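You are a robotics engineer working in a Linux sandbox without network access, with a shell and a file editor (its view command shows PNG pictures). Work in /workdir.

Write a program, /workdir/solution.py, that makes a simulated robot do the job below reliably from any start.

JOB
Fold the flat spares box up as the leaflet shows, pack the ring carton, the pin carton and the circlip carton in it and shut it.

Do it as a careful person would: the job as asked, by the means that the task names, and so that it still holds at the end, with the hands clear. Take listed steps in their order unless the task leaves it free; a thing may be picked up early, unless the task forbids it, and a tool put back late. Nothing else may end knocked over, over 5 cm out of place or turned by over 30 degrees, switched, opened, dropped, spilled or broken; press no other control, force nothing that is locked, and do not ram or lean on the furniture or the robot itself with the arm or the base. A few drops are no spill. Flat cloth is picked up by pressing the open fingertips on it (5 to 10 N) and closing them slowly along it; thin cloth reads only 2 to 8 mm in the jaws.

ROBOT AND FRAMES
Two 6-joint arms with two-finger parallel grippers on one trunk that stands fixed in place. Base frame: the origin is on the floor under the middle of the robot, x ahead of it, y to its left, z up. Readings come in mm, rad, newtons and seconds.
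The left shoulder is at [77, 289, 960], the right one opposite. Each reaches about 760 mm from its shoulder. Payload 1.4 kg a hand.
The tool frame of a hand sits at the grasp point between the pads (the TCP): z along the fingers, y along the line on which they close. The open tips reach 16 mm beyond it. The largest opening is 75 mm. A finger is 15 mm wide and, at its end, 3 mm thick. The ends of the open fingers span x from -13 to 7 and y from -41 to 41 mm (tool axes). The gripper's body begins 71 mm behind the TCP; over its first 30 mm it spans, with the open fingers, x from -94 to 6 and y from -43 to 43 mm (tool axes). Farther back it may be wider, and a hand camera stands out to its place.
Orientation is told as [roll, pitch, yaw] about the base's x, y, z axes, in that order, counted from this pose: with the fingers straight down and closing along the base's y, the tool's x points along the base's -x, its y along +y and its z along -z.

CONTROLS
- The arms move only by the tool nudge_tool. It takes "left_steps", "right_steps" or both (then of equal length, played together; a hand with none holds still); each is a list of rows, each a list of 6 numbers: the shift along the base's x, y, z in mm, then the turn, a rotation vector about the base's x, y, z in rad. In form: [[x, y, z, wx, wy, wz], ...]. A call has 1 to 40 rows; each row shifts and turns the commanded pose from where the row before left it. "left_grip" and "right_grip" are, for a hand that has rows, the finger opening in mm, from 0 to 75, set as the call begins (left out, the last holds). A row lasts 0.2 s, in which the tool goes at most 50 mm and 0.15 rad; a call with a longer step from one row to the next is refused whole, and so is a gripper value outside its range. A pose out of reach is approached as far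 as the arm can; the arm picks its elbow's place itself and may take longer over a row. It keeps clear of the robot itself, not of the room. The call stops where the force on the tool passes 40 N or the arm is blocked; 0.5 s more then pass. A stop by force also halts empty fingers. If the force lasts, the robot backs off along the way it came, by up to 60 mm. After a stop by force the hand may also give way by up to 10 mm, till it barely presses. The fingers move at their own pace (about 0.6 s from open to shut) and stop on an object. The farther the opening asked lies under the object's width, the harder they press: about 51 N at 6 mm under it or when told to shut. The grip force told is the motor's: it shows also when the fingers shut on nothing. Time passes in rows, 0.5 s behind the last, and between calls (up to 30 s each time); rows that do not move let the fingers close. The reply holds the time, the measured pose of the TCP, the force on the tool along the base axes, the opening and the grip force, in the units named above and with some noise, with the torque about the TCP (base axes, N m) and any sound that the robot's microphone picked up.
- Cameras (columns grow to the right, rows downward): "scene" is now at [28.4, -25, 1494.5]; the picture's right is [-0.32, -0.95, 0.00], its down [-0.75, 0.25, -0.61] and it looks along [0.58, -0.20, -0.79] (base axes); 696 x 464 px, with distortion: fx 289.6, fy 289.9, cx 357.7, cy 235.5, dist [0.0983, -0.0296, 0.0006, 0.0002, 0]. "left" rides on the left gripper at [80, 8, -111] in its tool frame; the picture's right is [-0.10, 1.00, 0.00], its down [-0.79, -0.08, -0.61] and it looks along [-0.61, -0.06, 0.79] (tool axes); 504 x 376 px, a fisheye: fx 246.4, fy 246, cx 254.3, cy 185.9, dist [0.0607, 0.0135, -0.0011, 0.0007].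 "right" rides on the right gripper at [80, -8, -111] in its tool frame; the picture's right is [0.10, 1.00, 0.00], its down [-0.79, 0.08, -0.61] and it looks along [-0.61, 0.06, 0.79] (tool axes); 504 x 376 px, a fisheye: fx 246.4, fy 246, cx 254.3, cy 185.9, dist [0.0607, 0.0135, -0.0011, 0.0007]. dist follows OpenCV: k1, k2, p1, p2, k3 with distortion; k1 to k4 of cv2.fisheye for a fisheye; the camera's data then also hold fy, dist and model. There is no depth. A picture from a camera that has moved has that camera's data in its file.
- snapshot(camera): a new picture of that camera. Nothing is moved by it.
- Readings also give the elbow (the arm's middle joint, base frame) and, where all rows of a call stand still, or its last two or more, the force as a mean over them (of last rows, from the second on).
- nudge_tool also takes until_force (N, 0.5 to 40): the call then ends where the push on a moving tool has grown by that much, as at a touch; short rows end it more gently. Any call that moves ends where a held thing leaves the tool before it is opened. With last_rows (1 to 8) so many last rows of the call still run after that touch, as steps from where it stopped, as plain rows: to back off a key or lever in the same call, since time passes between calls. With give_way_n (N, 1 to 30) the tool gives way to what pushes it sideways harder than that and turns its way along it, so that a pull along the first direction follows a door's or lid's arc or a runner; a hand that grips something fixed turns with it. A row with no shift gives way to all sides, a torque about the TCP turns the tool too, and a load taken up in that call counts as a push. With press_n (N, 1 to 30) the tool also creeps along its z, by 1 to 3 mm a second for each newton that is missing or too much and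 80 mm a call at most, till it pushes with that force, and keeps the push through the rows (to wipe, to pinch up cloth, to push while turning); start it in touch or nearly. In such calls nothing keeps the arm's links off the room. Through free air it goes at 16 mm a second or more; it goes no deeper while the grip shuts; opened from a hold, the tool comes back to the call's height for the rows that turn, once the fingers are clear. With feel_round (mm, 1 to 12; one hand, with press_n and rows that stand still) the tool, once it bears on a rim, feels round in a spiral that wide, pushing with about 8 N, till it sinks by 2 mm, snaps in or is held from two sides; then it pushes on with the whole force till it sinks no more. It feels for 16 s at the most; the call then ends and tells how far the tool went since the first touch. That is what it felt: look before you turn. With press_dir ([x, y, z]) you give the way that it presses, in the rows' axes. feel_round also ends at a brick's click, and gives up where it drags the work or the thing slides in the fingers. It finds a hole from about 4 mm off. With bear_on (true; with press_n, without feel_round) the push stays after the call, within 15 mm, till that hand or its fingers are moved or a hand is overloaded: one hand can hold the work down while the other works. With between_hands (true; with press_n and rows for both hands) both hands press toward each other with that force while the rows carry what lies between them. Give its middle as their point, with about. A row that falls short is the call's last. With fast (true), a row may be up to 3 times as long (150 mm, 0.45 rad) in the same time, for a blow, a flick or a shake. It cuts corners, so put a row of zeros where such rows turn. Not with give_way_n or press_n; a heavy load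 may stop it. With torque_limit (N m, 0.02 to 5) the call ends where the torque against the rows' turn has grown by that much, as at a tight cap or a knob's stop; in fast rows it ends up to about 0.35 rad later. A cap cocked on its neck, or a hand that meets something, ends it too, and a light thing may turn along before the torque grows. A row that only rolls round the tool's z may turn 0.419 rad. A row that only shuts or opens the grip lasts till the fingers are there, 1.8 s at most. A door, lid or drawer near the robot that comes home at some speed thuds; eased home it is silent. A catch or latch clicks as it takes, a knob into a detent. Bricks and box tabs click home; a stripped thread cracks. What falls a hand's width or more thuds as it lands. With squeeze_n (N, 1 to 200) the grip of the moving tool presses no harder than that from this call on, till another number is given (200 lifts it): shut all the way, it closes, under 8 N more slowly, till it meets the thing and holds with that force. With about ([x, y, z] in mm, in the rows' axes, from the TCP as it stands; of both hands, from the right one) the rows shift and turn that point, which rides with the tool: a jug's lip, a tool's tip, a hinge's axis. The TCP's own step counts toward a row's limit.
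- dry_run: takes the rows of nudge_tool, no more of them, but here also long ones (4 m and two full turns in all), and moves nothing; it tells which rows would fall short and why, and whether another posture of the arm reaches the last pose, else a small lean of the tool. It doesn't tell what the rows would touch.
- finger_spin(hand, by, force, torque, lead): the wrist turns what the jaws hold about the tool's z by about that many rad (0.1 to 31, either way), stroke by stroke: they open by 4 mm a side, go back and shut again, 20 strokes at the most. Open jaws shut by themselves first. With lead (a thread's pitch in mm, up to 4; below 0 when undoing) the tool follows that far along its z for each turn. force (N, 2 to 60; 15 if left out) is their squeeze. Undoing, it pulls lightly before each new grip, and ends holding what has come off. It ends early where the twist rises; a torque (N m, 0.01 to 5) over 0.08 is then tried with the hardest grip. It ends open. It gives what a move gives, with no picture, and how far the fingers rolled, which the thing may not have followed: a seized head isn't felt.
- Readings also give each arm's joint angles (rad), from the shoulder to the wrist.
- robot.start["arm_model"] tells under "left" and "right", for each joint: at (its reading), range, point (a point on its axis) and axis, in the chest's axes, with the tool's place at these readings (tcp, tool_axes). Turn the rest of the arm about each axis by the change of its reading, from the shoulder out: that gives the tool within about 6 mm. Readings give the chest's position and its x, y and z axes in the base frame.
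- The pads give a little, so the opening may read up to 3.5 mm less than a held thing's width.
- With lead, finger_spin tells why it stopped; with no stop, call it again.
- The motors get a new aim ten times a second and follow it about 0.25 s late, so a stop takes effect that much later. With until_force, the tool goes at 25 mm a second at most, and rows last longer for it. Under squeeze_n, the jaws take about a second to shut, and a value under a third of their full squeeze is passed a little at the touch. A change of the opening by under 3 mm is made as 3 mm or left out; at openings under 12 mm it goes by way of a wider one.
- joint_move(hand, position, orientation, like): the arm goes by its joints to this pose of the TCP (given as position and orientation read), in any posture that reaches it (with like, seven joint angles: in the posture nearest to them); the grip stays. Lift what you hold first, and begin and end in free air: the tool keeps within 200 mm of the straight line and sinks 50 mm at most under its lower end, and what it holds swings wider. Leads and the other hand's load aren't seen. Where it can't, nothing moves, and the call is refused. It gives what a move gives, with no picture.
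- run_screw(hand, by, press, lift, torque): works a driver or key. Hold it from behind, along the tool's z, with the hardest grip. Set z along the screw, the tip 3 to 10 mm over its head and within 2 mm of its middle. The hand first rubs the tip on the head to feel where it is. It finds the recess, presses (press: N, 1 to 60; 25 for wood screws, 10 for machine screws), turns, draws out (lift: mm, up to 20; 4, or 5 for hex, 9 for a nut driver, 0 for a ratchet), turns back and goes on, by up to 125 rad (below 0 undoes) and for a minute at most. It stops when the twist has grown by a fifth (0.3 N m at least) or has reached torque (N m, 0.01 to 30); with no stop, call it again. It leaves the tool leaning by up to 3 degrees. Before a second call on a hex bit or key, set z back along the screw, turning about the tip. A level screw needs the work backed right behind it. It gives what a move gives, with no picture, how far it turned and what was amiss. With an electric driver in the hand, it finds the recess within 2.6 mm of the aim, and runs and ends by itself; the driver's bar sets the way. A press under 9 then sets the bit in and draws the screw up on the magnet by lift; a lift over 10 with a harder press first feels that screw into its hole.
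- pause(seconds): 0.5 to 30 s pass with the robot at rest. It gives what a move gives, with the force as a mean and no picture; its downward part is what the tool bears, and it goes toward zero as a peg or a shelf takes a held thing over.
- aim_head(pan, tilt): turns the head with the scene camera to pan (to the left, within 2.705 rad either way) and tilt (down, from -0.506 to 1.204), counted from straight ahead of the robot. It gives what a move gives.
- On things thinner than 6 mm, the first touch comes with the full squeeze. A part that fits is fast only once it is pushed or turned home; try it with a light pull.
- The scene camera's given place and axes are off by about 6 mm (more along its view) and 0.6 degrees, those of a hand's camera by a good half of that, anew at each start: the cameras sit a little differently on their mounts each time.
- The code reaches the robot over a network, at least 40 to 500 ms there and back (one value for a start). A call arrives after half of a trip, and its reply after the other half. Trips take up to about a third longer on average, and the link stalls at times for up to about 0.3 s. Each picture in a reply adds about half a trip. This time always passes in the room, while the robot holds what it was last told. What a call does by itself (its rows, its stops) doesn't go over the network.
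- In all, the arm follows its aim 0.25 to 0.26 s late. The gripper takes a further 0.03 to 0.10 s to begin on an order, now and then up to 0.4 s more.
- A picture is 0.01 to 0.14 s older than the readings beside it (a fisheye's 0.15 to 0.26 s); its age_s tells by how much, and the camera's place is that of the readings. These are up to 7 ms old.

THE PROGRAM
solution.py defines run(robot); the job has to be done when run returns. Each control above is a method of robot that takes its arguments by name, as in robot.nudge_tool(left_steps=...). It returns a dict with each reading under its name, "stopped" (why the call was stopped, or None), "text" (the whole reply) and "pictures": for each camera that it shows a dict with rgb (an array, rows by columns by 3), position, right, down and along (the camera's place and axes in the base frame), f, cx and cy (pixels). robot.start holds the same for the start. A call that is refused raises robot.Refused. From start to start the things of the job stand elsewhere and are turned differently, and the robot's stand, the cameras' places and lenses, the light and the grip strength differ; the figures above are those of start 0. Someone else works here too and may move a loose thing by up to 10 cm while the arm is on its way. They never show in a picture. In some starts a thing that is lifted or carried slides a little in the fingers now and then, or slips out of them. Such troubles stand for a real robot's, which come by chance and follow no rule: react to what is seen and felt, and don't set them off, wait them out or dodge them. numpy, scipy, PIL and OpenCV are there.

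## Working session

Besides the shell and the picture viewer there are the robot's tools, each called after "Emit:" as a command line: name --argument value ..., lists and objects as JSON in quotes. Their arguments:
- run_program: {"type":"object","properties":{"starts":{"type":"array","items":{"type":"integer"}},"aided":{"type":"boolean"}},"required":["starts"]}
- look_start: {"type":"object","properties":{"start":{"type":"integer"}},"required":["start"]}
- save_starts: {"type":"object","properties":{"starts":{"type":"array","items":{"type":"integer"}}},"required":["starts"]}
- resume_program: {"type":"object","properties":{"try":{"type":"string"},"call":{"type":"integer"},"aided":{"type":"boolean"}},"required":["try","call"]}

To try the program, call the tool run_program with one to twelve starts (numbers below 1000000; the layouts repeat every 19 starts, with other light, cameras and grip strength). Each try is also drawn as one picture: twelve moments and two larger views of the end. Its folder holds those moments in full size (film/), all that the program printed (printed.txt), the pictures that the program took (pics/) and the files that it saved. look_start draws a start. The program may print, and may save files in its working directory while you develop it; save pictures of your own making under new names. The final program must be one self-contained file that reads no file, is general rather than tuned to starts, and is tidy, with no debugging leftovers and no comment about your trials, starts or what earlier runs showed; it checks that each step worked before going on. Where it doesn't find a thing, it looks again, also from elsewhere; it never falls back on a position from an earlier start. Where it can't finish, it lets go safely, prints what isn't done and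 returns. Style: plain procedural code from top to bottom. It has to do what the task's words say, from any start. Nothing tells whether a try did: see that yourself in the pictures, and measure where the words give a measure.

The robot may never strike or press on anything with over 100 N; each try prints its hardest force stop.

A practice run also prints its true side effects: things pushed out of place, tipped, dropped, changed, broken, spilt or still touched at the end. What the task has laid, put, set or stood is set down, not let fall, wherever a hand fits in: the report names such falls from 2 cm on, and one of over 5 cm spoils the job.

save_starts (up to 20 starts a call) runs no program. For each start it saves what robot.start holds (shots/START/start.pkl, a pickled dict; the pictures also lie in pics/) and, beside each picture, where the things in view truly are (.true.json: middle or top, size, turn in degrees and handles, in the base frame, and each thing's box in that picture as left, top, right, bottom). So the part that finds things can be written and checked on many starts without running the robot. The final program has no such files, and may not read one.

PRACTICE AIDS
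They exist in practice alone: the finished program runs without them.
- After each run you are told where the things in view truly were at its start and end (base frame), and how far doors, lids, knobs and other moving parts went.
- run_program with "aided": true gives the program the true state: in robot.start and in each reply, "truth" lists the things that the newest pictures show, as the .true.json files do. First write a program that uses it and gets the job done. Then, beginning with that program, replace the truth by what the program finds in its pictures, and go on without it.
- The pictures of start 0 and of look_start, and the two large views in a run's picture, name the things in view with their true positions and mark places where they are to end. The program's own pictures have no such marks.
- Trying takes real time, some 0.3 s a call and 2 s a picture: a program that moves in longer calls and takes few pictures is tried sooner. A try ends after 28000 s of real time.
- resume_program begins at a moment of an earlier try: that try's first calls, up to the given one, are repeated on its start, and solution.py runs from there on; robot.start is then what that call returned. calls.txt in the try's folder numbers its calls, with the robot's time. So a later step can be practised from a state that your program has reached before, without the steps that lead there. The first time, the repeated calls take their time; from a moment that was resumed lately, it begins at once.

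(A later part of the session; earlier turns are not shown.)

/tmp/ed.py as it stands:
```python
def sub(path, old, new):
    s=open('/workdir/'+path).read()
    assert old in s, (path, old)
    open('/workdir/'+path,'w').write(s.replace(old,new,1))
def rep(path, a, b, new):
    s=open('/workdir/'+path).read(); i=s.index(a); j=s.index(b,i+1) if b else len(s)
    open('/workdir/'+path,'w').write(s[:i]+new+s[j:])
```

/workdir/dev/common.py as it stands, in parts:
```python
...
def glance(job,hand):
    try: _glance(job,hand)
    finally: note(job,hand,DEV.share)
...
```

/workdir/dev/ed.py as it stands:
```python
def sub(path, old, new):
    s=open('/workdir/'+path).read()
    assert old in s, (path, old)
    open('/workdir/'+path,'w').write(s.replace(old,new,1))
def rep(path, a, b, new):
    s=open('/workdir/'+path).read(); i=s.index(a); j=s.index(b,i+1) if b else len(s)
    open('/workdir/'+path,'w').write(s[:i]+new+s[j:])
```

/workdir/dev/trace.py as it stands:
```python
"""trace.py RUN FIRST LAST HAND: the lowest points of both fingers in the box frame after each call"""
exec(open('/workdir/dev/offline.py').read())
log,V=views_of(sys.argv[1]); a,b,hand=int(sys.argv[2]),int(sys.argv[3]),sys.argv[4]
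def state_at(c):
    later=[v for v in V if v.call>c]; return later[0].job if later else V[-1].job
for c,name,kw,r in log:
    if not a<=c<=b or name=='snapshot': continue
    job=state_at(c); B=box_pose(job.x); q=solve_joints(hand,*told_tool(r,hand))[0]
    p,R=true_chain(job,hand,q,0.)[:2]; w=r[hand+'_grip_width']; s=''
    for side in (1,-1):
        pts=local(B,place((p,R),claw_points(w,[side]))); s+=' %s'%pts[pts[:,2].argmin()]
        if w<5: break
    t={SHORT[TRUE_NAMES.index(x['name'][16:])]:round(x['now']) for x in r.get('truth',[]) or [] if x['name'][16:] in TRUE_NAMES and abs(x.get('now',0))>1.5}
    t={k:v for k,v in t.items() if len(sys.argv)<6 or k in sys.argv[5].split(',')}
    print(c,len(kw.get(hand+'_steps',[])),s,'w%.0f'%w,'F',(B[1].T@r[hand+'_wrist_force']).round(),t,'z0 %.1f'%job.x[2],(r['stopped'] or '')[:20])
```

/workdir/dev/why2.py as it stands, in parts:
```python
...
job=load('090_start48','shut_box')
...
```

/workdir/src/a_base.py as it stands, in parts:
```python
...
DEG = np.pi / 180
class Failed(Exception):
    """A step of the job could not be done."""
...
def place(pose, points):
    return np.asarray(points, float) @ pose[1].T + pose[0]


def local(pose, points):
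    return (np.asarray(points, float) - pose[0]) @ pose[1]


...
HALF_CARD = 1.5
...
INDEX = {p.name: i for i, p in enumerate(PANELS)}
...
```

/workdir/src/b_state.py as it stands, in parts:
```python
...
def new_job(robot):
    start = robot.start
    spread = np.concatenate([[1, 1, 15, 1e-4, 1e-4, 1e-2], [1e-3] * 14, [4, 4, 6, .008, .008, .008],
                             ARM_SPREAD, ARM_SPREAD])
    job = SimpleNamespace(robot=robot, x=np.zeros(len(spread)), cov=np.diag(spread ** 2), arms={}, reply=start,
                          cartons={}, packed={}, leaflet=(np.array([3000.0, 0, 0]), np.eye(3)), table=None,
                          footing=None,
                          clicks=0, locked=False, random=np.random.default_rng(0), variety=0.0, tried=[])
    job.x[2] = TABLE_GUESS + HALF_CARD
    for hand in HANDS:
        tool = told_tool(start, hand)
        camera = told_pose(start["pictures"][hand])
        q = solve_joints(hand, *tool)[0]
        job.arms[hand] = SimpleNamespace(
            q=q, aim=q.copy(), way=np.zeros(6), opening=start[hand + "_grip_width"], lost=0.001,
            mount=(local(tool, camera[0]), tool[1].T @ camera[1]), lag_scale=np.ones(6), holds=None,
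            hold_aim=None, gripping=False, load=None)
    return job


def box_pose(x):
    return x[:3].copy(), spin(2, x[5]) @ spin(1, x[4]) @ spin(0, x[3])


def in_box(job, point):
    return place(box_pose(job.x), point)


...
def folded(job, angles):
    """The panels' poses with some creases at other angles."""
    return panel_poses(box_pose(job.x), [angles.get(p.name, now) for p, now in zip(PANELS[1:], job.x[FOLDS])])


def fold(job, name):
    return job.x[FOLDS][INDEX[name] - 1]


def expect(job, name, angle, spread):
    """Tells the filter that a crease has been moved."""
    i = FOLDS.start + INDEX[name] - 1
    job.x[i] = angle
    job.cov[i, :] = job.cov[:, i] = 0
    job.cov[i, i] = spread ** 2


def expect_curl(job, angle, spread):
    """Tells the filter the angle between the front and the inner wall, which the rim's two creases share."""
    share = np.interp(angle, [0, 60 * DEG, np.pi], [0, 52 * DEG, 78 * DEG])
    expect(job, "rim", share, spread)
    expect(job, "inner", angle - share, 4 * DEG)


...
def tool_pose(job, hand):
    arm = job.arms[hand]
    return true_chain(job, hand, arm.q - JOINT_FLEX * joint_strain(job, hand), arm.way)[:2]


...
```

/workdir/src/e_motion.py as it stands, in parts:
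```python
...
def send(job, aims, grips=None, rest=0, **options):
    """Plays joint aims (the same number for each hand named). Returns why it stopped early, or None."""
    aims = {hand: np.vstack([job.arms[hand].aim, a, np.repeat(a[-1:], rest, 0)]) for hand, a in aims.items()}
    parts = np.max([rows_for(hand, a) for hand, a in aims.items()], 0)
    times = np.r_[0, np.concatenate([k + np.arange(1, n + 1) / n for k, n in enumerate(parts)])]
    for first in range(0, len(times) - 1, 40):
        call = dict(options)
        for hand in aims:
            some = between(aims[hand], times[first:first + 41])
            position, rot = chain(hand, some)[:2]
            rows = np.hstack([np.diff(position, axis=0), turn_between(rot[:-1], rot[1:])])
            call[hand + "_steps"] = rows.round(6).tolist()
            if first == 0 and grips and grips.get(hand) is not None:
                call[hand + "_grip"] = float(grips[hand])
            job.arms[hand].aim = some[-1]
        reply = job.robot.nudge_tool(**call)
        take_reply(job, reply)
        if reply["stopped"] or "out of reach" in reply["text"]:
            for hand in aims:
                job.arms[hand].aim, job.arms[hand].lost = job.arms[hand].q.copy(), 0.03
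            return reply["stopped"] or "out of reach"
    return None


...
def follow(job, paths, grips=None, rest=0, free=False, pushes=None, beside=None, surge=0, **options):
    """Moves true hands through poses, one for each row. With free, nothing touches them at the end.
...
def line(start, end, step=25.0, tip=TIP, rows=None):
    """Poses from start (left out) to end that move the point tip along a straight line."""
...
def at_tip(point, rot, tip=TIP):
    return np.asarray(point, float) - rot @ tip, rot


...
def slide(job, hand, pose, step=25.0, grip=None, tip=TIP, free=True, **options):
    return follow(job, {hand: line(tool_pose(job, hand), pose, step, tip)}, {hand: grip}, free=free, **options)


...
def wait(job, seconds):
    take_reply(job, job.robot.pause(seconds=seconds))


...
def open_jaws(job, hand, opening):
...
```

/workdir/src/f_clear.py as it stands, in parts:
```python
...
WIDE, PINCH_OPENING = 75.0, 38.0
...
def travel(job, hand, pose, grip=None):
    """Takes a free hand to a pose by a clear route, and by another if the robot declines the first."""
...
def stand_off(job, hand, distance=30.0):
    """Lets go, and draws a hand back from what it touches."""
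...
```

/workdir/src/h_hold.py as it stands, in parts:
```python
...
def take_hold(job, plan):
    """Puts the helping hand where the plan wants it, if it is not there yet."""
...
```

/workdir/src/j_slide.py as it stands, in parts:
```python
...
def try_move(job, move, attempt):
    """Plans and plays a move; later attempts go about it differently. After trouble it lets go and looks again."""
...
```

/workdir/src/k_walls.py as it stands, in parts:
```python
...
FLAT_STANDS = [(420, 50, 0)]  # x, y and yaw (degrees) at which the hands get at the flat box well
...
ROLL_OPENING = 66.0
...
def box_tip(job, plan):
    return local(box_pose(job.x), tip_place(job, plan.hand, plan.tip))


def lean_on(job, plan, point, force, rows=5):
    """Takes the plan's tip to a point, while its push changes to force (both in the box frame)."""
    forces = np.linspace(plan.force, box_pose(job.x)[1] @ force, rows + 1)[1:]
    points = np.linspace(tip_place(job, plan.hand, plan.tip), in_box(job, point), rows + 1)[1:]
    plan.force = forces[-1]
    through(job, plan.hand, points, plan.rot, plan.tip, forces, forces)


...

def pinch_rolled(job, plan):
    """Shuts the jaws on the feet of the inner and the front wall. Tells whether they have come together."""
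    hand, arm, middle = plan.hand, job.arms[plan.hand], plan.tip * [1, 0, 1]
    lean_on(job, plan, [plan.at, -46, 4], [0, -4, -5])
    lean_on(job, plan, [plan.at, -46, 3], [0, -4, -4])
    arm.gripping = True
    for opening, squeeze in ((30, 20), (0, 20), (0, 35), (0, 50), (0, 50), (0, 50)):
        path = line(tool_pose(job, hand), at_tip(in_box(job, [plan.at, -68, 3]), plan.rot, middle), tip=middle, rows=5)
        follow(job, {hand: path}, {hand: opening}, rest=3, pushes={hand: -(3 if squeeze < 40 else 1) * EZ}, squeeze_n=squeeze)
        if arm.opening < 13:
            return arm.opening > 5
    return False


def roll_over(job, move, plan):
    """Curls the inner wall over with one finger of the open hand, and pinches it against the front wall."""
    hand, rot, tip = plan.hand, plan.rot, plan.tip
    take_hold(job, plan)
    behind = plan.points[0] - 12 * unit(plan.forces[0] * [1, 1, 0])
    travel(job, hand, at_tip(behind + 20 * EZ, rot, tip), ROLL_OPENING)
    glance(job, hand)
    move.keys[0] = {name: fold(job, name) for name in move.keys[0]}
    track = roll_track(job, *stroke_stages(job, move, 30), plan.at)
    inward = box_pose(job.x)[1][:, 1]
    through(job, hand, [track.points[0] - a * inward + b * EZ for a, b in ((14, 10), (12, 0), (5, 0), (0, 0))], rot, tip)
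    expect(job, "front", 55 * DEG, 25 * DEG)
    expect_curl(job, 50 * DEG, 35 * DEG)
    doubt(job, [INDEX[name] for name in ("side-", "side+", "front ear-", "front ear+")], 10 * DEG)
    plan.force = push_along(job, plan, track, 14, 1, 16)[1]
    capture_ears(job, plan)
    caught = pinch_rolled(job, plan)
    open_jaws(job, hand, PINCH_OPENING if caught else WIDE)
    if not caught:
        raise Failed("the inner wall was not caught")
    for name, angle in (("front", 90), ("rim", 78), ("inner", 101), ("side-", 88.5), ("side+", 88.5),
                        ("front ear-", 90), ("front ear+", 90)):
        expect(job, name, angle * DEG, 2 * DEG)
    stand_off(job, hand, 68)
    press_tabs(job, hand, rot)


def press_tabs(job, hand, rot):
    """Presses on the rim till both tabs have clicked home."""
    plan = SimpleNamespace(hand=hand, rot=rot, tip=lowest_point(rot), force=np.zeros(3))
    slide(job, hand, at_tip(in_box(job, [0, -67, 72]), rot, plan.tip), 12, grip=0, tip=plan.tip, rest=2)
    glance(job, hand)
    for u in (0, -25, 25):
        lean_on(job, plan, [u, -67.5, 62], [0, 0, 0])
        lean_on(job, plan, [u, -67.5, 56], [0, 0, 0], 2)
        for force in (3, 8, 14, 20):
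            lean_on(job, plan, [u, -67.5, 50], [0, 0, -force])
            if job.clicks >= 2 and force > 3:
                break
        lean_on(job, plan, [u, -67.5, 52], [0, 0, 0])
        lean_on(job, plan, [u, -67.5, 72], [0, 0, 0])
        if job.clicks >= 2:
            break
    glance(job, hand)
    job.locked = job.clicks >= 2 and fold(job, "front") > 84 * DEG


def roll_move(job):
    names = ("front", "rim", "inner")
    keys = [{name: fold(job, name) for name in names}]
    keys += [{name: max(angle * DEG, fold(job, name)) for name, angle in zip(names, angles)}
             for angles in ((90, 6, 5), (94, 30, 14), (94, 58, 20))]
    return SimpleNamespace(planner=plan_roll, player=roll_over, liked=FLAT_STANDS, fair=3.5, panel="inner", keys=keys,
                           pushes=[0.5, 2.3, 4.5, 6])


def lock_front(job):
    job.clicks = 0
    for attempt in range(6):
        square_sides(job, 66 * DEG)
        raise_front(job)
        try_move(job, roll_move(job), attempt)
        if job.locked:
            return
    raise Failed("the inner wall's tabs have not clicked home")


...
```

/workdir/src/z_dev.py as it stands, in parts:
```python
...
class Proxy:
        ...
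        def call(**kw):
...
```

```bash
cd /workdir; python3 dev/trace.py 097_start70 313 345 right fr,rim,in | cut -c1-150; echo;  python3 dev/trace.py 097_start66 294 304 right fr,rim,in | cut -c1-150;  python3 dev/trace.py 097_start66 326 345 right fr,rim,in | cut -c1-150
```

```text
313 4  [ -2.7 -35.   68. ] [  -2.  -103.4   67. ] w66 F [ 2.  8. -0.] {'rim': 41, 'in': 7, 'fr': 100} z0 741.6 
314 0  [ -3.  -35.8  68.5] [  -2.  -104.2   67.6] w66 F [2. 8. 0.] {'rim': 40, 'in': 7, 'fr': 100} z0 741.6 
315 3  [  7.8 -32.   61. ] [   7.4 -100.4   59.6] w66 F [ 0.  0. 10.] {'rim': 48, 'in': 11, 'fr': 101} z0 741.6 
316 3  [ -2.4 -32.7  57.5] [  -1.7 -101.2   54.7] w66 F [ 2.  5. 12.] {'rim': 52, 'in': 12, 'fr': 101} z0 741.6 
317 0  [ -2.4 -33.2  56.5] [  -1.7 -101.7   53.8] w66 F [-1.  2. 11.] {'rim': 54, 'in': 12, 'fr': 100} z0 741.6 
318 0  [ -2.3 -33.3  56. ] [  -1.7 -101.8   53.3] w66 F [-0.  1. 10.] {'rim': 55, 'in': 12, 'fr': 100} z0 741.6 
319 0  [ -2.5 -33.   55.7] [  -1.8 -101.5   53. ] w66 F [-1.  1. 10.] {'rim': 56, 'in': 12, 'fr': 100} z0 741.6 
320 4  [ -3.3 -38.6  67.7] [  -3.4 -107.    67.4] w66 F [ 2.  6. -0.] {'rim': 47, 'in': 6, 'fr': 96} z0 741.6 
321 0  [ -3.5 -39.   68.3] [  -3.6 -107.4   68.2] w66 F [4. 6. 0.] {'rim': 46, 'in': 6, 'fr': 96} z0 741.6 
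322 3  [ -5.9 -34.7  60.6] [  -5.6 -103.    59.9] w66 F [ 1. -1. 11.] {'rim': 54, 'in': 10, 'fr': 96} z0 741.6 
323 3  [ -2.3 -37.6  57.8] [  -2.3 -106.2   56.7] w66 F [ 1.  6. 14.] {'rim': 57, 'in': 12, 'fr': 96} z0 741.6 
324 0  [ -2.  -37.7  56.2] [  -2.1 -106.4   54.9] w66 F [-1.  2. 11.] {'rim': 60, 'in': 12, 'fr': 95} z0 741.6 
325 0  [ -2.3 -37.7  55.6] [  -2.3 -106.4   54.2] w66 F [-2.  3. 11.] {'rim': 62, 'in': 12, 'fr': 95} z0 741.6 
326 0  [ -2.2 -37.8  55.1] [  -2.3 -106.5   53.7] w66 F [-1.  2. 10.] {'rim': 63, 'in': 12, 'fr': 95} z0 741.6 
327 4  [ -5.3 -38.9  64.6] [  -5.  -107.2   64.3] w66 F [ 1. -1. -1.] {'rim': 55, 'in': 7, 'fr': 93} z0 741.6 
328 0  [ -5.4 -39.5  65.9] [  -5.3 -107.9   65.9] w66 F [ 2.  2. -1.] {'rim': 54, 'in': 6, 'fr': 93} z0 741.6 
329 3  [ -5.8 -35.6  57.5] [  -5.7 -103.9   57.3] w66 F [ -2. -11.   8.] {'rim': 63, 'in': 12, 'fr': 93} z0 741.6 
330 3  [ -3.2 -39.6  51.6] [  -3.  -108.2   51.1] w66 F [ 2.  5. 13.] {'rim': 64, 'in': 21, 'fr': 92} z0 741.6 
331 0  [ -3.3 -42.8  34.2] [  -3.  -111.5   35.4] w66 F [0. 2. 7.] {'rim': 98, 'fr': 88, 'in': 24} z0 741.6 
332 5  [ -5.3 -47.4   0.4] [  -5.1 -115.9    1.7] w66 F [ 3.  5. 10.] {'fr': 89, 'in': 66, 'rim': 94} z0 741.6 
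333 5  [ -5.2 -47.1   0.5] [  -5.3 -115.8    1.4] w66 F [-1. -3.  6.] {'fr': 89, 'in': 66, 'rim': 94} z0 741.6 
334 9  [  4.2 -40.1   1.3] [  3.8 -76.4   0.1] w34 F [-0. -7.  4.] {'in': 57, 'fr': 88, 'rim': 91} z0 741.6 
335 8  [ -3.8 -50.9   1.6] [ -3.8 -76.6   1. ] w23 F [ 3.  8. -0.] {'in': 72, 'fr': 89, 'rim': 90} z0 741.6 
336 8  [ -3.5 -64.3   1.6] [ -3.5 -75.4   1.6] w9 F [ 4. 10. -1.] {'fr': 90, 'in': 108, 'rim': 72} z0 741.6 
337 3  [ -3.7 -56.3   1.7] [ -3.4 -96.4   2.8] w38 F [-0.  2. -0.] {'fr': 90, 'in': 102, 'rim': 77} z0 741.6 
338 6  [ -2.5 -55.7  68.7] [ -2.1 -95.7  69.9] w38 F [ 1.  0. -3.] {'rim': 77, 'in': 102, 'fr': 90} z0 741.6 
339 4  [ -2.  -63.5  72. ] w0 F [ 1.  2. -3.] {'rim': 78, 'in': 101, 'fr': 90} z0 741.6 
341 5  [ -0.4 -67.1  59.1] w0 F [-0.  1.  3.] {'rim': 78, 'in': 101, 'fr': 90} z0 741.6 
342 2  [  0.8 -65.8  52.6] w0 F [-1.  1.  3.] {'rim': 78, 'in': 101, 'fr': 90} z0 741.6 
343 5  [ -8.9 -65.1  49.6] w0 F [-0.  1.  9.] {'rim': 81, 'in': 98, 'fr': 90} z0 741.6 
344 5  [ -0.  -67.4  49.8] w0 F [0. 1. 9.] {'rim': 81, 'in': 98, 'fr': 90} z0 741.6 
345 5  [ -2.2 -67.2  51.2] w0 F [ 0. -1. -3.] {'rim': 81, 'in': 98, 'fr': 90} z0 741.6 

294 3  [ -5.9 -33.6  61.1] [  -5.7 -101.9   60. ] w66 F [-1.  1. 10.] {'rim': 52, 'in': 12, 'fr': 97} z0 741.8 
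295 3  [ -6.  -33.9  58. ] [  -5.5 -102.7   56.2] w66 F [ 2.  7. 14.] {'rim': 55, 'in': 13, 'fr': 97} z0 741.8 
296 0  [ -5.7 -34.   55.9] [  -5.2 -102.8   53.9] w66 F [ 0.  5. 12.] {'rim': 60, 'in': 13, 'fr': 96} z0 741.8 
297 0  [ -6.1 -34.5  54.9] [  -5.4 -103.2   52.9] w66 F [ 1.  5. 11.] {'rim': 61, 'in': 13, 'fr': 96} z0 741.8 
298 0  [ -6.1 -34.7  54.4] [  -5.4 -103.5   52.5] w66 F [-1.  4. 11.] {'rim': 63, 'in': 12, 'fr': 95} z0 741.8 
299 4  [  4.8 -40.6  65.9] [   4.8 -109.    65.4] w66 F [-0. -0. -1.] {'rim': 57, 'in': 7, 'fr': 91} z0 741.8 
300 0  [  4.6 -41.2  67. ] [   4.6 -109.6   66.7] w66 F [-2. -2. -1.] {'rim': 57, 'in': 7, 'fr': 90} z0 741.8 
301 3  [ -8.4 -33.4  56.8] [  -8.4 -101.8   56.2] w66 F [-3. -5.  9.] {'rim': 64, 'in': 12, 'fr': 93} z0 741.8 
302 3  [  3.9 -41.   34.9] [   4.2 -109.8   35.9] w66 F [-2.  4. 10.] {'rim': 93, 'fr': 87, 'in': 25} z0 741.8 
303 5  [ -4.2 -45.5   1.7] [  -4.3 -113.9    1.9] w66 F [ 1. -0.  1.] {'fr': 89, 'in': 68, 'rim': 92} z0 741.8 stopped in row 5 (ri
304 6  [ -4.5 -51.2  70.2] [  -4.2 -119.5   71.5] w66 F [-1.  0. -3.] {'in': 33, 'rim': 50, 'fr': 57} z0 741.8 
326 0  [ -5.6 -42.7  62.7] [  -5.4 -111.    64. ] w66 F [ 6.  8. -0.] {'rim': 53, 'in': 36, 'fr': 76} z0 742.0 
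327 3  [  3.7 -29.1  48.8] [  3.7 -97.5  47.2] w66 F [-6. -7.  4.] {'rim': 52, 'in': 42, 'fr': 90} z0 742.0 
328 3  [ -5.3 -32.5  45.9] [  -4.8 -101.2   44.2] w66 F [ 2.  9. 11.] {'rim': 51, 'in': 46, 'fr': 92} z0 742.0 
329 0  [ -5.1 -39.8  37.8] [  -4.3 -108.6   38. ] w66 F [-1.  3.  6.] {'rim': 68, 'in': 52, 'fr': 81} z0 742.0 
330 5  [  3.7 -48.5  -0.5] [   4.  -117.3    0.1] w66 F [2. 7. 9.] {'fr': 89, 'in': 71, 'rim': 90} z0 742.0 
331 5  [  3.7 -48.2  -0.1] [   3.5 -117.     1.3] w66 F [-6. -3.  5.] {'fr': 89, 'in': 71, 'rim': 90} z0 742.0 
332 8  [  3.3 -42.9   0.6] [  3.1 -81.7   0. ] w36 F [-5. -5.  4.] {'in': 64, 'fr': 88, 'rim': 90} z0 742.0 
333 8  [  5.4 -51.2   1.6] [  5.5 -76.3   1.1] w23 F [ 5.  6. -3.] {'in': 75, 'fr': 89, 'rim': 88} z0 742.0 
334 8  [  5.4 -64.6   1.9] [  5.4 -75.7   1.9] w9 F [ 7.  9. -1.] {'fr': 90, 'in': 110, 'rim': 70} z0 742.0 
335 3  [  5.2 -57.    1.6] [  5.4 -96.9   2.7] w37 F [ 5.  8. -1.] {'fr': 90, 'in': 106, 'rim': 72} z0 742.0 
336 6  [ -3.1 -58.7  70.3] [ -2.7 -98.6  71.7] w37 F [-1. -0. -3.] {'rim': 73, 'in': 106, 'fr': 90} z0 742.0 
337 4  [-13.3 -64.6  71.9] w0 F [ 6.  6. -0.] {'rim': 73, 'in': 106, 'fr': 90} z0 742.0 
339 5  [ -9.4 -68.5  60.5] w0 F [-1.  2.  2.] {'rim': 73, 'in': 105, 'fr': 90} z0 742.0 
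340 2  [ -9.9 -68.   54.5] w0 F [-0.  1.  3.] {'rim': 74, 'in': 105, 'fr': 90} z0 742.0 
341 5  [ -1.9 -65.   48.7] w0 F [ 1. -0.  6.] {'rim': 75, 'in': 104, 'fr': 90} z0 742.0 
342 5  [ -1.7 -65.4  47.8] w0 F [-5. -7.  8.] {'rim': 79, 'in': 100, 'fr': 90} z0 742.0 
343 5  [-11.4 -66.3  48. ] w0 F [3. 4. 9.] {'rim': 80, 'in': 99, 'fr': 90} z0 742.0 
344 5  [ -2.3 -66.6  53.2] w0 F [ 0. -0. -4.] {'rim': 80, 'in': 99, 'fr': 90} z0 742.0 
345 5  [ -1.8 -67.8  73.1] w0 F [-0. -0. -3.] {'rim': 80, 'in': 99, 'fr': 90} z0 742.0 
```

```bash
cd /workdir; cat dev/roll.py dev/common.py; cat > /tmp/e1.py <<'EOF'
exec(open('/workdir/dev/ed.py').read())
rep('src/k_walls.py','def pinch_rolled','def roll_over','''def pinch_rolled(job, plan):
    """Draws the inner wall toward the front wall with the jaws, slides down to their feet and pinches them.

    Tells whether they have come together.
    """
    hand, arm, middle = plan.hand, job.arms[plan.hand], plan.tip * [1, 0, 1]
    lean_on(job, plan, [plan.at, -46, 27], [0, -4, -4])
    arm.gripping = True
    stages = [(22, 25, -62, 24, -3, -4), (24, 25, -62, 12, -1, -6), (24, 25, -62, 3, -1, -6)]
    stages += [(0, squeeze, -68, 3, 0, -3 if squeeze < 40 else -1) for squeeze in (35, 50, 50, 50)]
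    for opening, squeeze, ahead, height, pull, press in stages:
        path = line(tool_pose(job, hand), at_tip(in_box(job, [plan.at, ahead, height]), plan.rot, middle), tip=middle, rows=5)
        force = box_pose(job.x)[1] @ [0, pull, press]
        follow(job, {hand: path}, {hand: opening}, rest=3, pushes={hand: np.linspace(plan.force, force, 6)[1:]},
               squeeze_n=squeeze)
        plan.force = force
        if arm.opening < 13:
            return arm.opening > 5
    return False


''')
EOF
python3 /tmp/e1.py; grep -n "def pinch_rolled" -A26 src/k_walls.py; ./build.py roll 097_start71 lock_front
```

```text
DEV_STEPS=DEV_STEPS[:5]
DEV.verbose=True
def tipbox(job,h,T=TIP): return local(box_pose(job.x),tip_place(job,h,T))
def tr(name): return DEV.truth.get(TRUE_NAMES[SHORT.index(name)],{}).get('now',np.nan)
def tb():
    b=DEV.truth.get('flat spares box'); return b['centre']+[b['yaw'],b['tilt']] if b else [0]*5
def cheat(job):
    for n,k in zip(TRUE_NAMES,PANELS[1:]):
        t=DEV.truth.get(n,{}).get('now')
        if t is not None: expect(job,k.name,t*DEG,1*DEG)
def trs(job=None):
    s=''
    for i,k in enumerate(SHORT):
        t=tr(k); e=job.x[FOLDS][i]/DEG if job else t
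        if abs(t-DEV.shown.get(k,0))>2.5 or abs(t-e)>6: s+=' %s %.0f'%(k,t)+('/%.0f'%e if abs(t-e)>2.5 else '')+('MISS' if abs(t-e)>12 else ''); DEV.shown[k]=t
    return s+(' TILT %.0f'%tb()[4] if tb()[4]>1 else '')
DEV.shown={}; DEV.cheat=True; DEV.extra=True; DEV.verbose=False
def snap(job,*names):
    for n in names: take_picture(job,n)
def note(job,hand,tag=''):
    b=tb(); print('%4d %s %s box %.0f %.0f y%.0f (%+.0f %+.0f %+.0f)'%(DEV.calls,hand[0],tag,b[0],b[1],b[3],job.x[0]-b[0],job.x[1]-b[1],wrap(job.x[5]-b[3]*DEG)/DEG)+trs(job))
_glance=glance; _look_again=look_again; _read=read_creases; _fit_share=fit_share
def fit_share(views):
    DEV.share=' '.join('%d/%d'%(v.fit.shown,v.fit.sought) for v in views); return _fit_share(views)
def glance(job,hand):
    try: _glance(job,hand)
    finally: note(job,hand,DEV.share)
def look_again(job):
    try: return _look_again(job)
    finally: note(job,'A',DEV.share)
_find_plan=find_plan
def find_plan(job,move):
    t=time.process_time(); name=move.planner.__name__[5:]+' '+getattr(move,'panel',getattr(move,'name',''))
    try: p=_find_plan(job,move)
    finally: t=time.process_time()-t
    B=box_pose(job.x)[1]
    print('%4d >> %s: %s %.1f/%.1f at %s z %s hold %s %s var %.1f %.0fs'%(DEV.calls,name,p.hand[0],getattr(p,'cost',0),p.total,np.round(getattr(p,'at',getattr(p,'slot',0))),(B.T@p.rot[:,2]*100).round(),getattr(p,'spot',[0,0])[:2],(B.T@getattr(p,'hold_rot',B)[:,2]*100).round(),job.variety,t))
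    return p
_slide_box=slide_box
def slide_box(job,piece):
    print('%4d >> slide %s at %s from %s to %s'%(DEV.calls,piece.hand[0],piece.spot,(piece.route[0]/[1,1,DEG]).round(),(piece.route[-1]/[1,1,DEG]).round())); _slide_box(job,piece)
_try_move=try_move
def try_move(job,move,attempt):
    ckpt(job,'%d'%DEV.calls,DEV.step,True); _try_move(job,move,attempt)
def _failed(self,*a):
    Exception.__init__(self,*a); print('%4d !! %s'%(DEV.calls,a[0]),trs())
Failed.__init__=_failed
_lean_on=lean_on
def lean_on(job,plan,point,force,rows=5):
    _lean_on(job,plan,point,force,rows)
    if DEV.verbose: print('       lean',np.array(point,float),force,'at',box_tip(job,plan),trs())
_push_along=push_along
def push_along(job,plan,track,*a):
    r=_push_along(job,plan,track,*a); print('       pushed %.0f%% %.1f N'%(100*r[0]/(len(track.points)-1),np.linalg.norm(r[1])),trs()); return r
DEV_STEPS=[(f.__name__,f) for _,f in STEPS]

def DEVSHOW(job,move,plan,tag):
    arm=job.arms[plan.hand]; way=PANELS[INDEX[move.crease]].way; i,o=pry_tips(job,move,plan.rot,arm.opening); i,o=tipbox(job,plan.hand,i),tipbox(job,plan.hand,o)
    _print('%s%s[w%.1f g%.0f z%.0f I%.0f,%.1f O%.0f,%.1f t%.0f]'%('\n      ' if tag=='press' else '',tag,arm.opening,job.reply[plan.hand+'_grip_force'],job.reply[plan.hand+'_wrist_force'][2],way@i,i[2],way@o,o[2],tr(SHORT[INDEX[move.crease]-1])),end=' ',file=_out,flush=True)
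170:def pinch_rolled(job, plan):
171-    """Draws the inner wall toward the front wall with the jaws, slides down to their feet and pinches them.
172-
173-    Tells whether they have come together.
174-    """
175-    hand, arm, middle = plan.hand, job.arms[plan.hand], plan.tip * [1, 0, 1]
176-    lean_on(job, plan, [plan.at, -46, 27], [0, -4, -4])
177-    arm.gripping = True
178-    stages = [(22, 25, -62, 24, -3, -4), (24, 25, -62, 12, -1, -6), (24, 25, -62, 3, -1, -6)]
179-    stages += [(0, squeeze, -68, 3, 0, -3 if squeeze < 40 else -1) for squeeze in (35, 50, 50, 50)]
180-    for opening, squeeze, ahead, height, pull, press in stages:
181-        path = line(tool_pose(job, hand), at_tip(in_box(job, [plan.at, ahead, height]), plan.rot, middle), tip=middle, rows=5)
182-        force = box_pose(job.x)[1] @ [0, pull, press]
183-        follow(job, {hand: path}, {hand: opening}, rest=3, pushes={hand: np.linspace(plan.force, force, 6)[1:]},
184-               squeeze_n=squeeze)
185-        plan.force = force
186-        if arm.opening < 13:
187-            return arm.opening > 5
188-    return False
189-
190-
191-def roll_over(job, move, plan):
192-    """Curls the inner wall over with one finger of the open hand, and pinches it against the front wall."""
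193-    hand, rot, tip = plan.hand, plan.rot, plan.tip
194-    take_hold(job, plan)
195-    behind = plan.points[0] - 12 * unit(plan.forces[0] * [1, 1, 0])
196-    travel(job, hand, at_tip(behind + 20 * EZ, rot, tip), ROLL_OPENING)
resume 097_start71 call 300
```

```bash
cd /workdir; sed -i 's/stages = \[(22, 25, -62, 24, -3, -4), (24, 25, -62, 12, -1, -6), (24, 25, -62, 3, -1, -6)\]/stages = [(20, 25, -63, 24, -3, -4), (24, 25, -61, 12, -1, -6), (24, 25, -61, 3, -1, -6)]/' src/k_walls.py; ./build.py roll 097_start71 lock_front
```

```text
resume 097_start71 call 300
```

Emit:
resume_program --try "097_start71" --call 300 --aided true

```text
start 71: the program ran to its end; ended at 741 s after 56 calls; force stops 0; side effects: kit box is still touched; kit box front is still touched; kit box inner is still touched; picture: runs/098_start71/film.png
truly, at the start (base frame, mm): flat spares box middle [301.0, 43.0, 741.0], turned 7.0 degrees; ring carton middle [238.0, -277.0, 749.0], turned -94.0 degrees; flat spares box inside top [301.0, 45.0, 743.0], turned 7.0 degrees; pin carton middle [200.0, -173.0, 750.0], turned 138.0 degrees; circlip carton middle [333.0, -280.0, 749.0], turned -172.0 degrees; flat spares box front wall middle [312.0, -52.0, 741.0], turned to -0.0 degrees (shut 90.0, open 0.0); flat spares box left side middle [181.0, 29.0, 741.0], turned to 0.0 degrees (shut 90.0, open 0.0); flat spares box wall top middle [315.0, -79.0, 741.0], turned to -0.0 degrees (shut 90.0, open 0.0); flat spares box back wall middle [290.0, 138.0, 741.0], turned to -0.0 degrees (shut 90.0, open 0.0); flat spares box left front ear middle [192.0, -68.0, 741.0], turned to -0.0 degrees (shut 90.0, open 0.0); flat spares box inner wall middle [318.0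, -106.0, 741.0], turned to -0.0 degrees (shut 90.0, open 0.0); flat spares box left back ear middle [170.0, 124.0, 741.0], turned to 0.0 degrees (shut 90.0, open 0.0); flat spares box right side middle [421.0, 57.0, 741.0], turned to 0.0 degrees (shut 90.0, open 0.0); flat spares box right front ear middle [432.0, -40.0, 741.0], turned to -0.0 degrees (shut 90.0, open 0.0); flat spares box right back ear middle [410.0, 151.0, 741.0], turned to 0.0 degrees (shut 90.0, open 0.0); flat spares box lid middle [280.0, 228.0, 741.0], turned to -0.0 degrees (shut 90.0, open 0.0)
truly, at the end (base frame, mm): flat spares box middle [311.0, -311.0, 1054.0], turned -16.0 degrees; ring carton middle [238.0, -277.0, 749.0], turned -94.0 degrees; flat spares box inside top [311.0, -310.0, 1055.0], turned -16.0 degrees; pin carton middle [200.0, -173.0, 750.0], turned 138.0 degrees; circlip carton middle [333.0, -280.0, 749.0], turned -172.0 degrees; flat spares box front wall middle [286.0, -378.0, 1078.0], turned to 90.4 degrees (shut 90.0, open 0.0); flat spares box inner wall middle [287.0, -372.0, 1081.0], turned to 118.5 degrees (shut 90.0, open 0.0); flat spares box wall top middle [283.0, -374.0, 1103.0], turned to 61.1 degrees (shut 90.0, open 0.0); flat spares box left front ear middle [224.0, -357.0, 1066.0], turned to 89.9 degrees (shut 90.0, open 0.0); flat spares box right side middle [398.0, -337.0, 1095.0], turned to 89.5 degrees (shut 90.0, open 0.0); flat spares box left side middle [215.0, -283.0, 1061.0], turned to 89.6 degrees (shut 90.0, open 0.0); flat spares box left back ear middle [261.0, -220.0, 1065.0], turned to 78.0 degrees (shut 90.0, open 0.0); flat spares box back wall middle [338.0, -219.0, 1054.0], turned to -0.8 degrees (shut 90.0, open 0.0);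 flat spares box right back ear middle [413.0, -245.0, 1093.0], turned to 26.9 degrees (shut 90.0, open 0.0); flat spares box lid middle [364.0, -133.0, 1051.0], turned to -1.0 degrees (shut 90.0, open 0.0); flat spares box right lid wing middle [469.0, -161.0, 1070.0], turned to -1.4 degrees (shut 90.0, open 0.0)
truly, parts that move: flat spares box front wall turns from 90 (shut) to 0 (open) degrees: -0 at the start, -0 to 97.5 on the way, 90.4 at the end; flat spares box left side turns from 90 (shut) to 0 (open) degrees: 0 at the start, 0 to 134.7 on the way, 89.6 at the end; flat spares box wall top turns from 90 (shut) to 0 (open) degrees: -0 at the start, -0 to 61.2 on the way, 61.1 at the end; flat spares box back wall turns from 90 (shut) to 0 (open) degrees: -0 at the start, -2.1 to 5.9 on the way, -0.8 at the end; flat spares box left front ear turns from 90 (shut) to 0 (open) degrees: -0 at the start, -1 to 133.7 on the way, 89.9 at the end; flat spares box inner wall turns from 90 (shut) to 0 (open) degrees: -0 at the start, -0 to 127.6 on the way, 118.5 at the end; flat spares box left back ear turns from 90 (shut) to 0 (open) degrees: 0 at the start, -1 to 136.6 on the way, 78 at the end; flat spares box right side turns from 90 (shut) to 0 (open) degrees: 0 at the start, 0 to 134.4 on the way, 89.5 at the end
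```

```bash
cd /workdir; R=$(ls runs | tail -1); grep -v '^$' runs/$R/out.txt | cut -c1-150 | grep -v lean; python3 dev/trace.py $R 328 350 right fr,rim,in | cut -c1-150
```

```text
--- lock_front at call 300, clock 638
 300 >> roll inner: r 0.1/1.7 at 12 z [   0.   -0. -100.] hold [ 0. 40.] [-19. -57. -80.] var 0.0 1s
 305 r 56/66 box 350 41 y14 (-4 +1 +1) s- 75 fe- 77/79 be- 78 s+ 74/77 fe+ 76 be+ 79 fr 36 rim 5/12 in 12/1
       pushed 96% 7.5 N  fe- 122 fe+ 123 fr 97 rim 37 in 34
   [330] stopped in row 3 (right hand): the held thing left the tool; the commanded pose is now the measured one
 338 !! the box does not look as it should  rim 9 in 127 bk 3 TILT 10
 338 r 3/76 box 358 4 y11 (-12 +38 +4) rim 9/78MISS in 127/101MISS TILT 10
   [341] left hand out of reach, approached as far as the arm can: row 3 (row 3: the arm would meet the other arm; short by 3.0 mm and 0.017 rad)
   [342] left hand out of reach, approached as far as the arm can: row 1 (row 1: the arm would meet the other arm; short by 45.0 mm and 0.035 rad)
   [343] left hand out of reach, approached as far as the arm can: row 1 (row 1: the arm would meet the other arm; short by 23.0 mm and 0.087 rad)
 343 !! the left hand was stopped on its way  s- 90 s+ 90 rim 57 in 122 bk -2 lid 4 TILT 8
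   [344] left hand out of reach, approached as far as the arm can: row 1 (row 1: the arm would meet the other arm; short by 26.0 mm and 0.035 rad)
 356 !! the box was not found  be+ 27 rim 61 in 118 lid -1 TILT 10
 356 A 0/156 box 311 -311 y-16 (+35 +353 +31) be+ 27/78MISS rim 61/78MISS in 118/101MISS TILT 10
Traceback (most recent call last):
  File "solution.py", line 2444, in roll_over
  File "solution.py", line 2451, in press_tabs
  File "solution.py", line 3229, in glance
  File "solution.py", line 1402, in glance
<run_path>.Failed: the box does not look as it should
During handling of the above exception, another exception occurred:
Traceback (most recent call last):
  File "solution.py", line 2224, in try_move
  File "solution.py", line 3232, in look_again
  File "solution.py", line 1436, in look_again
  File "solution.py", line 1422, in locate_box
<run_path>.Failed: the box was not found
--- fail at call 356, clock 741
328 5  [ 16.  -47.   19.2] [  16.3 -115.7   19.6] w66 F [-5.  3.  5.] {'fr': 89, 'rim': 39, 'in': 108} z0 745.5 
329 8  [ 15.  -48.   17.3] [ 15.1 -79.1  18.1] w29 F [-5. -0.  4.] {'in': 112, 'fr': 89, 'rim': 39} z0 745.5 
330 8  [ 15.8 -49.2  16.6] [ 15.9 -75.   17.2] w23 F [-0.  0.  2.] {'in': 115, 'fr': 90, 'rim': 41} z0 745.5 stopped in row 3 (ri
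331 8  [ 13.8 -48.6  -1.1] [ 14.  -73.9  -0.5] w23 F [ 1.  1. 11.] {'fr': 90, 'in': 122, 'rim': 38} z0 745.5 
332 8  [ 15.8 -63.5   0.6] [ 15.7 -74.4   0.6] w8 F [7. 5. 1.] {'fr': 91, 'in': 122, 'rim': 57} z0 745.5 
333 3  [  8.1 -45.2   0.8] [  8.1 -86.3  -0.3] w39 F [ 7.  5. -0.] {'fr': 88, 'in': 109, 'rim': 40} z0 745.5 
334 6  [  8.2 -50.7  43.6] [  8.1 -94.   44.5] w41 F [  1.   1. -11.] {'in': 104, 'fr': 84, 'rim': 26} z0 745.5 
335 5  [  1.1 -69.8  52.9] [  -0.4 -106.6   57.4] w35 F [ 14.   2. -15.] {'in': 127, 'fr': 88, 'rim': 9} z0 745.5 
339 5  [ 11.1 -82.4  80.5] [   8.5 -118.6   89. ] w35 F [  2.  -2. -21.] {'in': 128, 'fr': 87, 'rim': 9} z0 745.5 
340 0  [ -3.  -79.7 133.6] [ -3.5 -90.5 135.2] w8 F [-0. -2. -2.] {'fr': 91, 'in': 124, 'rim': 55} z0 745.5 
341 0  [ 20.6 -96.4 141.6] [  19.5 -107.1  143.2] w8 F [ 6. -6. -1.] {'fr': 91, 'in': 123, 'rim': 56} z0 745.5 
342 0  [ 21.5 -96.5 141.7] [  20.4 -107.2  143.3] w8 F [ 6. -7.  1.] {'fr': 91, 'in': 122, 'rim': 57} z0 745.5 
343 0  [ 21.8 -96.6 141.9] [  20.7 -107.3  143.5] w8 F [ 7. -8. -1.] {'fr': 91, 'in': 122, 'rim': 57} z0 745.5 
344 0  [ 21.9 -96.5 142. ] [  20.8 -107.2  143.6] w8 F [ 6. -7.  0.] {'fr': 91, 'in': 122, 'rim': 57} z0 745.5 
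345 16  [-147.6 -387.9  314.8] [-153.2 -397.2  314.8] w8 F [ 5. -0.  4.] {'fr': 90, 'in': 118, 'rim': 61} z0 745.5 
346 0  [-148.5 -388.   314. ] [-154.1 -397.3  314. ] w8 F [ 4. -1.  3.] {'fr': 90, 'in': 118, 'rim': 61} z0 745.5 
347 0  [-148.6 -388.   314. ] [-154.2 -397.4  314. ] w8 F [ 3. -0.  3.] {'fr': 90, 'in': 118, 'rim': 61} z0 745.5 
```

```bash
cd /workdir; sed -n '/^def let_go/,$p' src/j_slide.py; sed -n '/^def stand_off/,/^def park/p' src/f_clear.py; grep -n "PINCH_OPENING\|^WIDE" src/*.py; sed -n '/^def glance/,/^def survey/p' src/g_survey.py
```

```text
def let_go(job):
    """Frees both hands, the one that holds the box down last, and parks them."""
    for hand in sorted(HANDS, key=lambda h: job.arms[h].holds is not None):
        if np.linalg.norm(tool_pose(job, hand)[0] - park_pose(hand)[0]) > 40:
            stand_off(job, hand, np.clip(job.x[2] + 72 - tip_place(job, hand)[2], 45, 75))
    first, second = sorted(HANDS, key=lambda h: -tool_pose(job, h)[0][2])
    try:
        park(job, first)
    except Failed:
        stand_off(job, first)
    park(job, second)
    park(job, first)


def try_move(job, move, attempt):
    """Plans and plays a move; later attempts go about it differently. After trouble it lets go and looks again."""
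    job.variety, before = 0.5 * attempt, job.x[FOLDS].copy()
    job.tried = job.tried if attempt else []
    try:
        job.tried = job.tried + [find_plan(job, move)]
        move.player(job, move, job.tried[-1])
    except (Failed, job.robot.Refused):
        let_go(job)
        doubt(job, PANELS[INDEX[move.panel]].line, 20 * DEG)
        look_again(job)
    if (job.x[FOLDS] - before).max() > 8 * DEG:
        job.tried = []
    job.variety = 0.0


def stand_off(job, hand, distance=30.0):
    """Lets go, and draws a hand back from what it touches."""
    arm = job.arms[hand]
    position, rot = tool_pose(job, hand)
    ways = [EZ - 0.6 * rot[:, 2], EZ + unit((ARM_BASE[hand] - position) * [1, 1, 0]), -rot[:, 2]]
    if arm.gripping:
        send(job, {hand: arm.q[None]}, rest=1)
        open_jaws(job, hand, min(max(PINCH_OPENING, arm.opening + 12), WIDE))
        ways, distance = ways[-1:] + ways, max(distance, 45)
    arm.holds = None
    for way in ways:
        goal = (position + distance * unit(way), rot)
        if motor_joints(job, hand, *goal)[1] > 0:
            follow(job, {hand: line(tool_pose(job, hand), goal, 12)}, free=True)
            return


def park(job, hand):
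src/f_clear.py:20:WIDE, PINCH_OPENING = 75.0, 38.0
src/f_clear.py:199:        open_jaws(job, hand, min(max(PINCH_OPENING, arm.opening + 12), WIDE))
src/h_hold.py:43:        opening, force, touched, awkward = PINCH_OPENING, HOLD_FORCE / 2, FRONT_PANELS, 0
src/h_hold.py:142:    travel(job, hand, (pose[0] - rot[:, 2] * 45 / -rot[2, 2], rot), PINCH_OPENING)
src/j_slide.py:39:    balls = arm_balls("left", np.zeros((len(rots), 6)), positions[:, 0], turns[:, 0], PINCH_OPENING)
src/j_slide.py:44:            rated = path_costs(job, hand, positions[:, k, None], turns[:, k, None], PINCH_OPENING, [], np.zeros(3))
src/k_walls.py:208:    open_jaws(job, hand, PINCH_OPENING if caught else WIDE)
def glance(job, hand):
    """Checks the box with a hand's camera, and with the other cameras too if anything is in doubt."""
    loosen(job, 1.0, 0.5 * DEG)
    views, trial = [take_view(job, hand)], twin(job)
    fit_box(trial, views[0])
    if crease_spreads(job).max() > 6 * DEG or fit_share(views) < 0.75:
        views, trial = views + [take_view(job, name) for name in (OTHER[hand], "scene")], twin(job)
        read_creases(trial, views)
    if fit_share(views) < 0.65 and fit_share(views[2:]) < 0.85:
        raise Failed("the box does not look as it should")
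    job.x, job.cov = trial.x, trial.cov


def aim_head(job, pan):
    take_reply(job, job.robot.aim_head(pan=float(pan), tilt=1.0))


def locate_box(job, near, reach, yaws):
    """Searches the head camera's pictures for the box. Returns the view that shows it."""
    for pan in (0.0, -0.5, 0.5):
        aim_head(job, heading_of(near) + pan)
        view, trial = take_view(job, "scene"), twin(job)
        score, x, y, yaw = find_box(job, view, near, reach, yaws)
        trial.x[STAND] = x, y, wrap(yaw)
        loosen(trial, shift=12)
        read_creases(trial, [view])
        if score > 0.3 and fit_share([view]) > 0.65:
            job.x, job.cov = trial.x, trial.cov
            return view
    raise Failed("the box was not found")


def look_again(job):
    """With the hands parked, finds where the box is and how it is folded. Returns the head camera's view."""
    loosen(job, 4, 5 * DEG)
    aim_head(job, heading_of(job.x))
    views, trial = [take_view(job, name) for name in ("scene", *HANDS)], twin(job)
    read_creases(trial, views)
    doubt(trial, 1 + np.flatnonzero(crease_spreads(job) > 9 * DEG), 12 * DEG)
    read_creases(trial, views)
    if fit_share(views[:1]) > 0.85:
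        job.x, job.cov = trial.x, trial.cov
    else:
        locate_box(job, job.x[:2], 200, job.x[5] + np.arange(-60, 61, 4) * DEG)
        read_creases(job, views)
    return views[0]


def view_pose(job, hand, target, distance, twist=0.0, sideways=0.0):
    """A clear pose from which the hand's camera sees target just beyond the fingertips, or None."""
    toward = bearing(hand, target)
    eye, axes = camera_mount(job, hand)
    for lean in np.arange(0, 1.0, 0.1):
        rot = hand_rotation(toward + twist, np.hypot(lean, sideways), toward + np.arctan2(sideways, lean))
        position = target - rot @ (eye + distance * unit(axes @ [0, -0.2, 1]))
        position[2] = max(position[2], job.x[2] + 75)
        q, room = motor_joints(job, hand, position, rot)
        if room > 0.12 and hand_gaps(job, hand, q[None], WIDE, present_panels(job))[1][0] > 25:
            return position, rot
    return None


def calibrate(job, hand):
    """Looks at the flat blank from several postures, which shows the arm's and the camera's errors."""
    fingers = 0
    for twist, sideways, distance in ((0, 0, 300), (0.9, 0.3, 260), (-0.9, -0.3, 260), (0, 0, 235)):
        pose = view_pose(job, hand, in_box(job, [0, 30, 0]), distance, twist, sideways)
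        if pose is None:
            continue
        travel(job, hand, pose, WIDE)
        wait(job, 0.5)
        picture = take_picture(job, hand)
        if fingers < 2:
            fingers += fit_fingers(job, hand, picture)
        view, trial = new_view(job, hand, picture), twin(job)
        fit_box(trial, view)
        if fit_share([view]) > 0.7:
            job.x, job.cov = trial.x, trial.cov
        else:
            park(job, hand)
            look_again(job)
    park(job, hand)


def note_cartons(job, view, names):
    """Notes where a view shows these cartons. Returns those that it does not show."""
    return [name for name in names if not find_carton(job, view, name, np.array([420.0, 0, 0]), 480)]


def search_cartons(job, names):
    """Looks for cartons with the head, then with the hands' cameras. Returns those that were not found."""
    for pan in (-0.4, 0.3):
        if names:
            aim_head(job, pan)
            names = note_cartons(job, look(job, "scene"), names)
    aim_head(job, heading_of(job.x))
    for hand, x, y in (("right", 270, -120), ("right", 480, -120), ("left", 270, 150), ("left", 480, 150)):
        pose = view_pose(job, hand, np.array([x, y, job.x[2]]), 330) if names else None
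        if pose is not None:
            travel(job, hand, pose, WIDE)
            names = note_cartons(job, look(job, hand), names)
            park(job, hand)
    return names


def survey(job):
```

```bash
cd /workdir; cat > /tmp/e2.py <<'EOF'
exec(open('/workdir/dev/ed.py').read())
sub('src/k_walls.py','''    open_jaws(job, hand, PINCH_OPENING if caught else WIDE)
''','''    open_jaws(job, hand, WIDE)
''')
sub('src/k_walls.py','''    stand_off(job, hand, 68)
    press_tabs(job, hand, rot)
''','''    stand_off(job, hand, 76)
    press_tabs(job, hand, rot)
''')
sub('src/k_walls.py','''    slide(job, hand, at_tip(in_box(job, [0, -67, 72]), rot, plan.tip), 12, grip=0, tip=plan.tip, rest=2)
    glance(job, hand)
''','''    slide(job, hand, at_tip(in_box(job, [0, -67, 79]), rot, plan.tip), 12, grip=0, tip=plan.tip, rest=2)
    glance(job, hand)
    if job.arms[hand].opening > 3:
        raise Failed("the inner wall has sprung open")
''')
sub('src/k_walls.py','''def roll_move(job):
    names = ("front", "rim", "inner")
    keys = [{name: fold(job, name) for name in names}]
    keys += [{name: max(angle * DEG, fold(job, name)) for name, angle in zip(names, angles)}
             for angles in ((90, 6, 5), (94, 30, 14), (94, 58, 20))]
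    return SimpleNamespace(planner=plan_roll, player=roll_over, liked=FLAT_STANDS, fair=3.5, panel="inner", keys=keys,
''','''def crease_rim(job, move, plan):
    """Presses on the curled inner wall close to the rim, so that a stiff crease under the rim takes a set, too."""
    take_hold(job, plan)
    for last in (False, True):
        stages = [folded(job, {"front": angle}) for angle in np.linspace(fold(job, "front"), 91 * DEG, 4)]
        arc = local(box_pose(job.x), [place(poses[INDEX["inner"]], [plan.at, -136, -HALF_CARD]) for poses in stages])
        if not last:
            travel(job, plan.hand, at_tip(in_box(job, arc[0] + [0, -4, 32]), plan.rot, plan.tip), ROLL_OPENING)
            glance(job, plan.hand)
    plan.force = np.zeros(3)
    lean_on(job, plan, arc[0] + [0, -2, 8], [0, 0, 0])
    for point, force in zip(arc, ([0, 0, -2], [0, 2.5, -3], [0, 3, -5], [0, 2.5, -9])):
        lean_on(job, plan, point, force, 3)
    for force in (15, 20, 24):
        if box_tip(job, plan)[2] > 44:
            lean_on(job, plan, [plan.at, -58, 46], [0, 0, -force])
        wait(job, 2)
    lean_on(job, plan, [plan.at, -60, 54], [0, 0, 0])
    lean_on(job, plan, [plan.at, -76, 84], [0, 0, 0])
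    expect(job, "front", 57 * DEG, 10 * DEG)
    expect_curl(job, 110 * DEG, 25 * DEG)
    glance(job, plan.hand)


def roll_move(job, player):
    names = ("front", "rim", "inner")
    keys = [{name: fold(job, name) for name in names}]
    keys += [{name: max(angle * DEG, fold(job, name)) for name, angle in zip(names, angles)}
             for angles in ((90, 6, 5), (94, 30, 14), (94, 58, 20))]
    return SimpleNamespace(planner=plan_roll, player=player, liked=FLAT_STANDS, fair=3.5, panel="inner", keys=keys,
''')
sub('src/k_walls.py','''        try_move(job, roll_move(job), attempt)
''','''        if fold(job, "rim") + fold(job, "inner") > 60 * DEG and fold(job, "front") < 75 * DEG:
            try_move(job, roll_move(job, crease_rim), 0)
        try_move(job, roll_move(job, roll_over), attempt)
''')
sub('src/b_state.py','hold_aim=None, gripping=False, load=None)','hold_aim=None, gripping=False, asked=75.0, load=None)')
sub('src/e_motion.py','''                call[hand + "_grip"] = float(grips[hand])
''','''                call[hand + "_grip"] = job.arms[hand].asked = float(grips[hand])
''')
sub('src/f_clear.py','''    if arm.gripping:
        send(job, {hand: arm.q[None]}, rest=1)''','''    if arm.gripping or arm.opening > arm.asked + 3:
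        send(job, {hand: arm.q[None]}, rest=1)''')
EOF
python3 /tmp/e2.py; cat src/z_dev.py | sed -n '40,91p'
```

```text
TRUE_NAMES = ['left side', 'left front ear', 'left back ear', 'right side', 'right front ear', 'right back ear', 'front wall', 'wall top', 'inner wall', 'back wall', 'lid', 'lid flap', 'left lid wing', 'right lid wing']
SHORT = ['s-', 'fe-', 'be-', 's+', 'fe+', 'be+', 'fr', 'rim', 'in', 'bk', 'lid', 'flp', 'w-', 'w+']


def frozen(job):
    return {k: copy.deepcopy(v) for k, v in vars(job).items() if k not in ('robot', 'reply')}


_new_view = new_view


def new_view(job, name, picture):
    ok, buf = cv2.imencode('.png', picture['rgb'])
    DEV.views.append((DEV.calls, name, {k: v for k, v in picture.items() if k != 'rgb'}, buf, frozen(job), dict(DEV.truth)))
    return _new_view(job, name, picture)


def ckpt(job, label, step=None, quiet=False):
    pickle.dump((DEV.calls, frozen(job), step or label), open('ckpt_%s.pkl' % label, 'wb'))
    if not quiet: print('--- %s at call %d, clock %.0f' % (label, DEV.calls, job.reply.get('clock', 0)))


def dev_job(robot):
    robot = Proxy(robot)
    if RESUME is None:
        return new_job(robot), None
    label, blob = RESUME
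    DEV.calls, state, step = pickle.loads(base64.b64decode(blob))
    label = label or step
    state.setdefault('tried', [])
    state.setdefault('footing', cv2.convexHull(np.array([[200,-190],[400,-180],[630,0],[630,400],[250,150]],np.float32)))
    return SimpleNamespace(robot=robot, reply=robot.start, **state), label


def run(robot):
    job, label = dev_job(robot)
    try:
        for name, step in DEV_STEPS:
            if label is not None and name != label:
                continue
            label = None
            ckpt(job, name)
            DEV.step = name
            step(job)
        ckpt(job, 'end')
        let_go(job)
    except Exception:
        print(''.join(l for l in traceback.format_exc(limit=-4).splitlines(True) if l.startswith('  File') or not l.startswith(' ')))
        ckpt(job, 'fail')
    finally:
        pickle.dump((DEV.log, DEV.views), open('log.pkl', 'wb'))
```

```bash
cd /workdir; sed -i "s/    state.setdefault('tried', \[\])/    [vars(a).setdefault('asked', 75.0) for a in state['arms'].values()]/" src/z_dev.py; ./build.py roll 097_start71 348
```

```text
resume 097_start71 call 348
```

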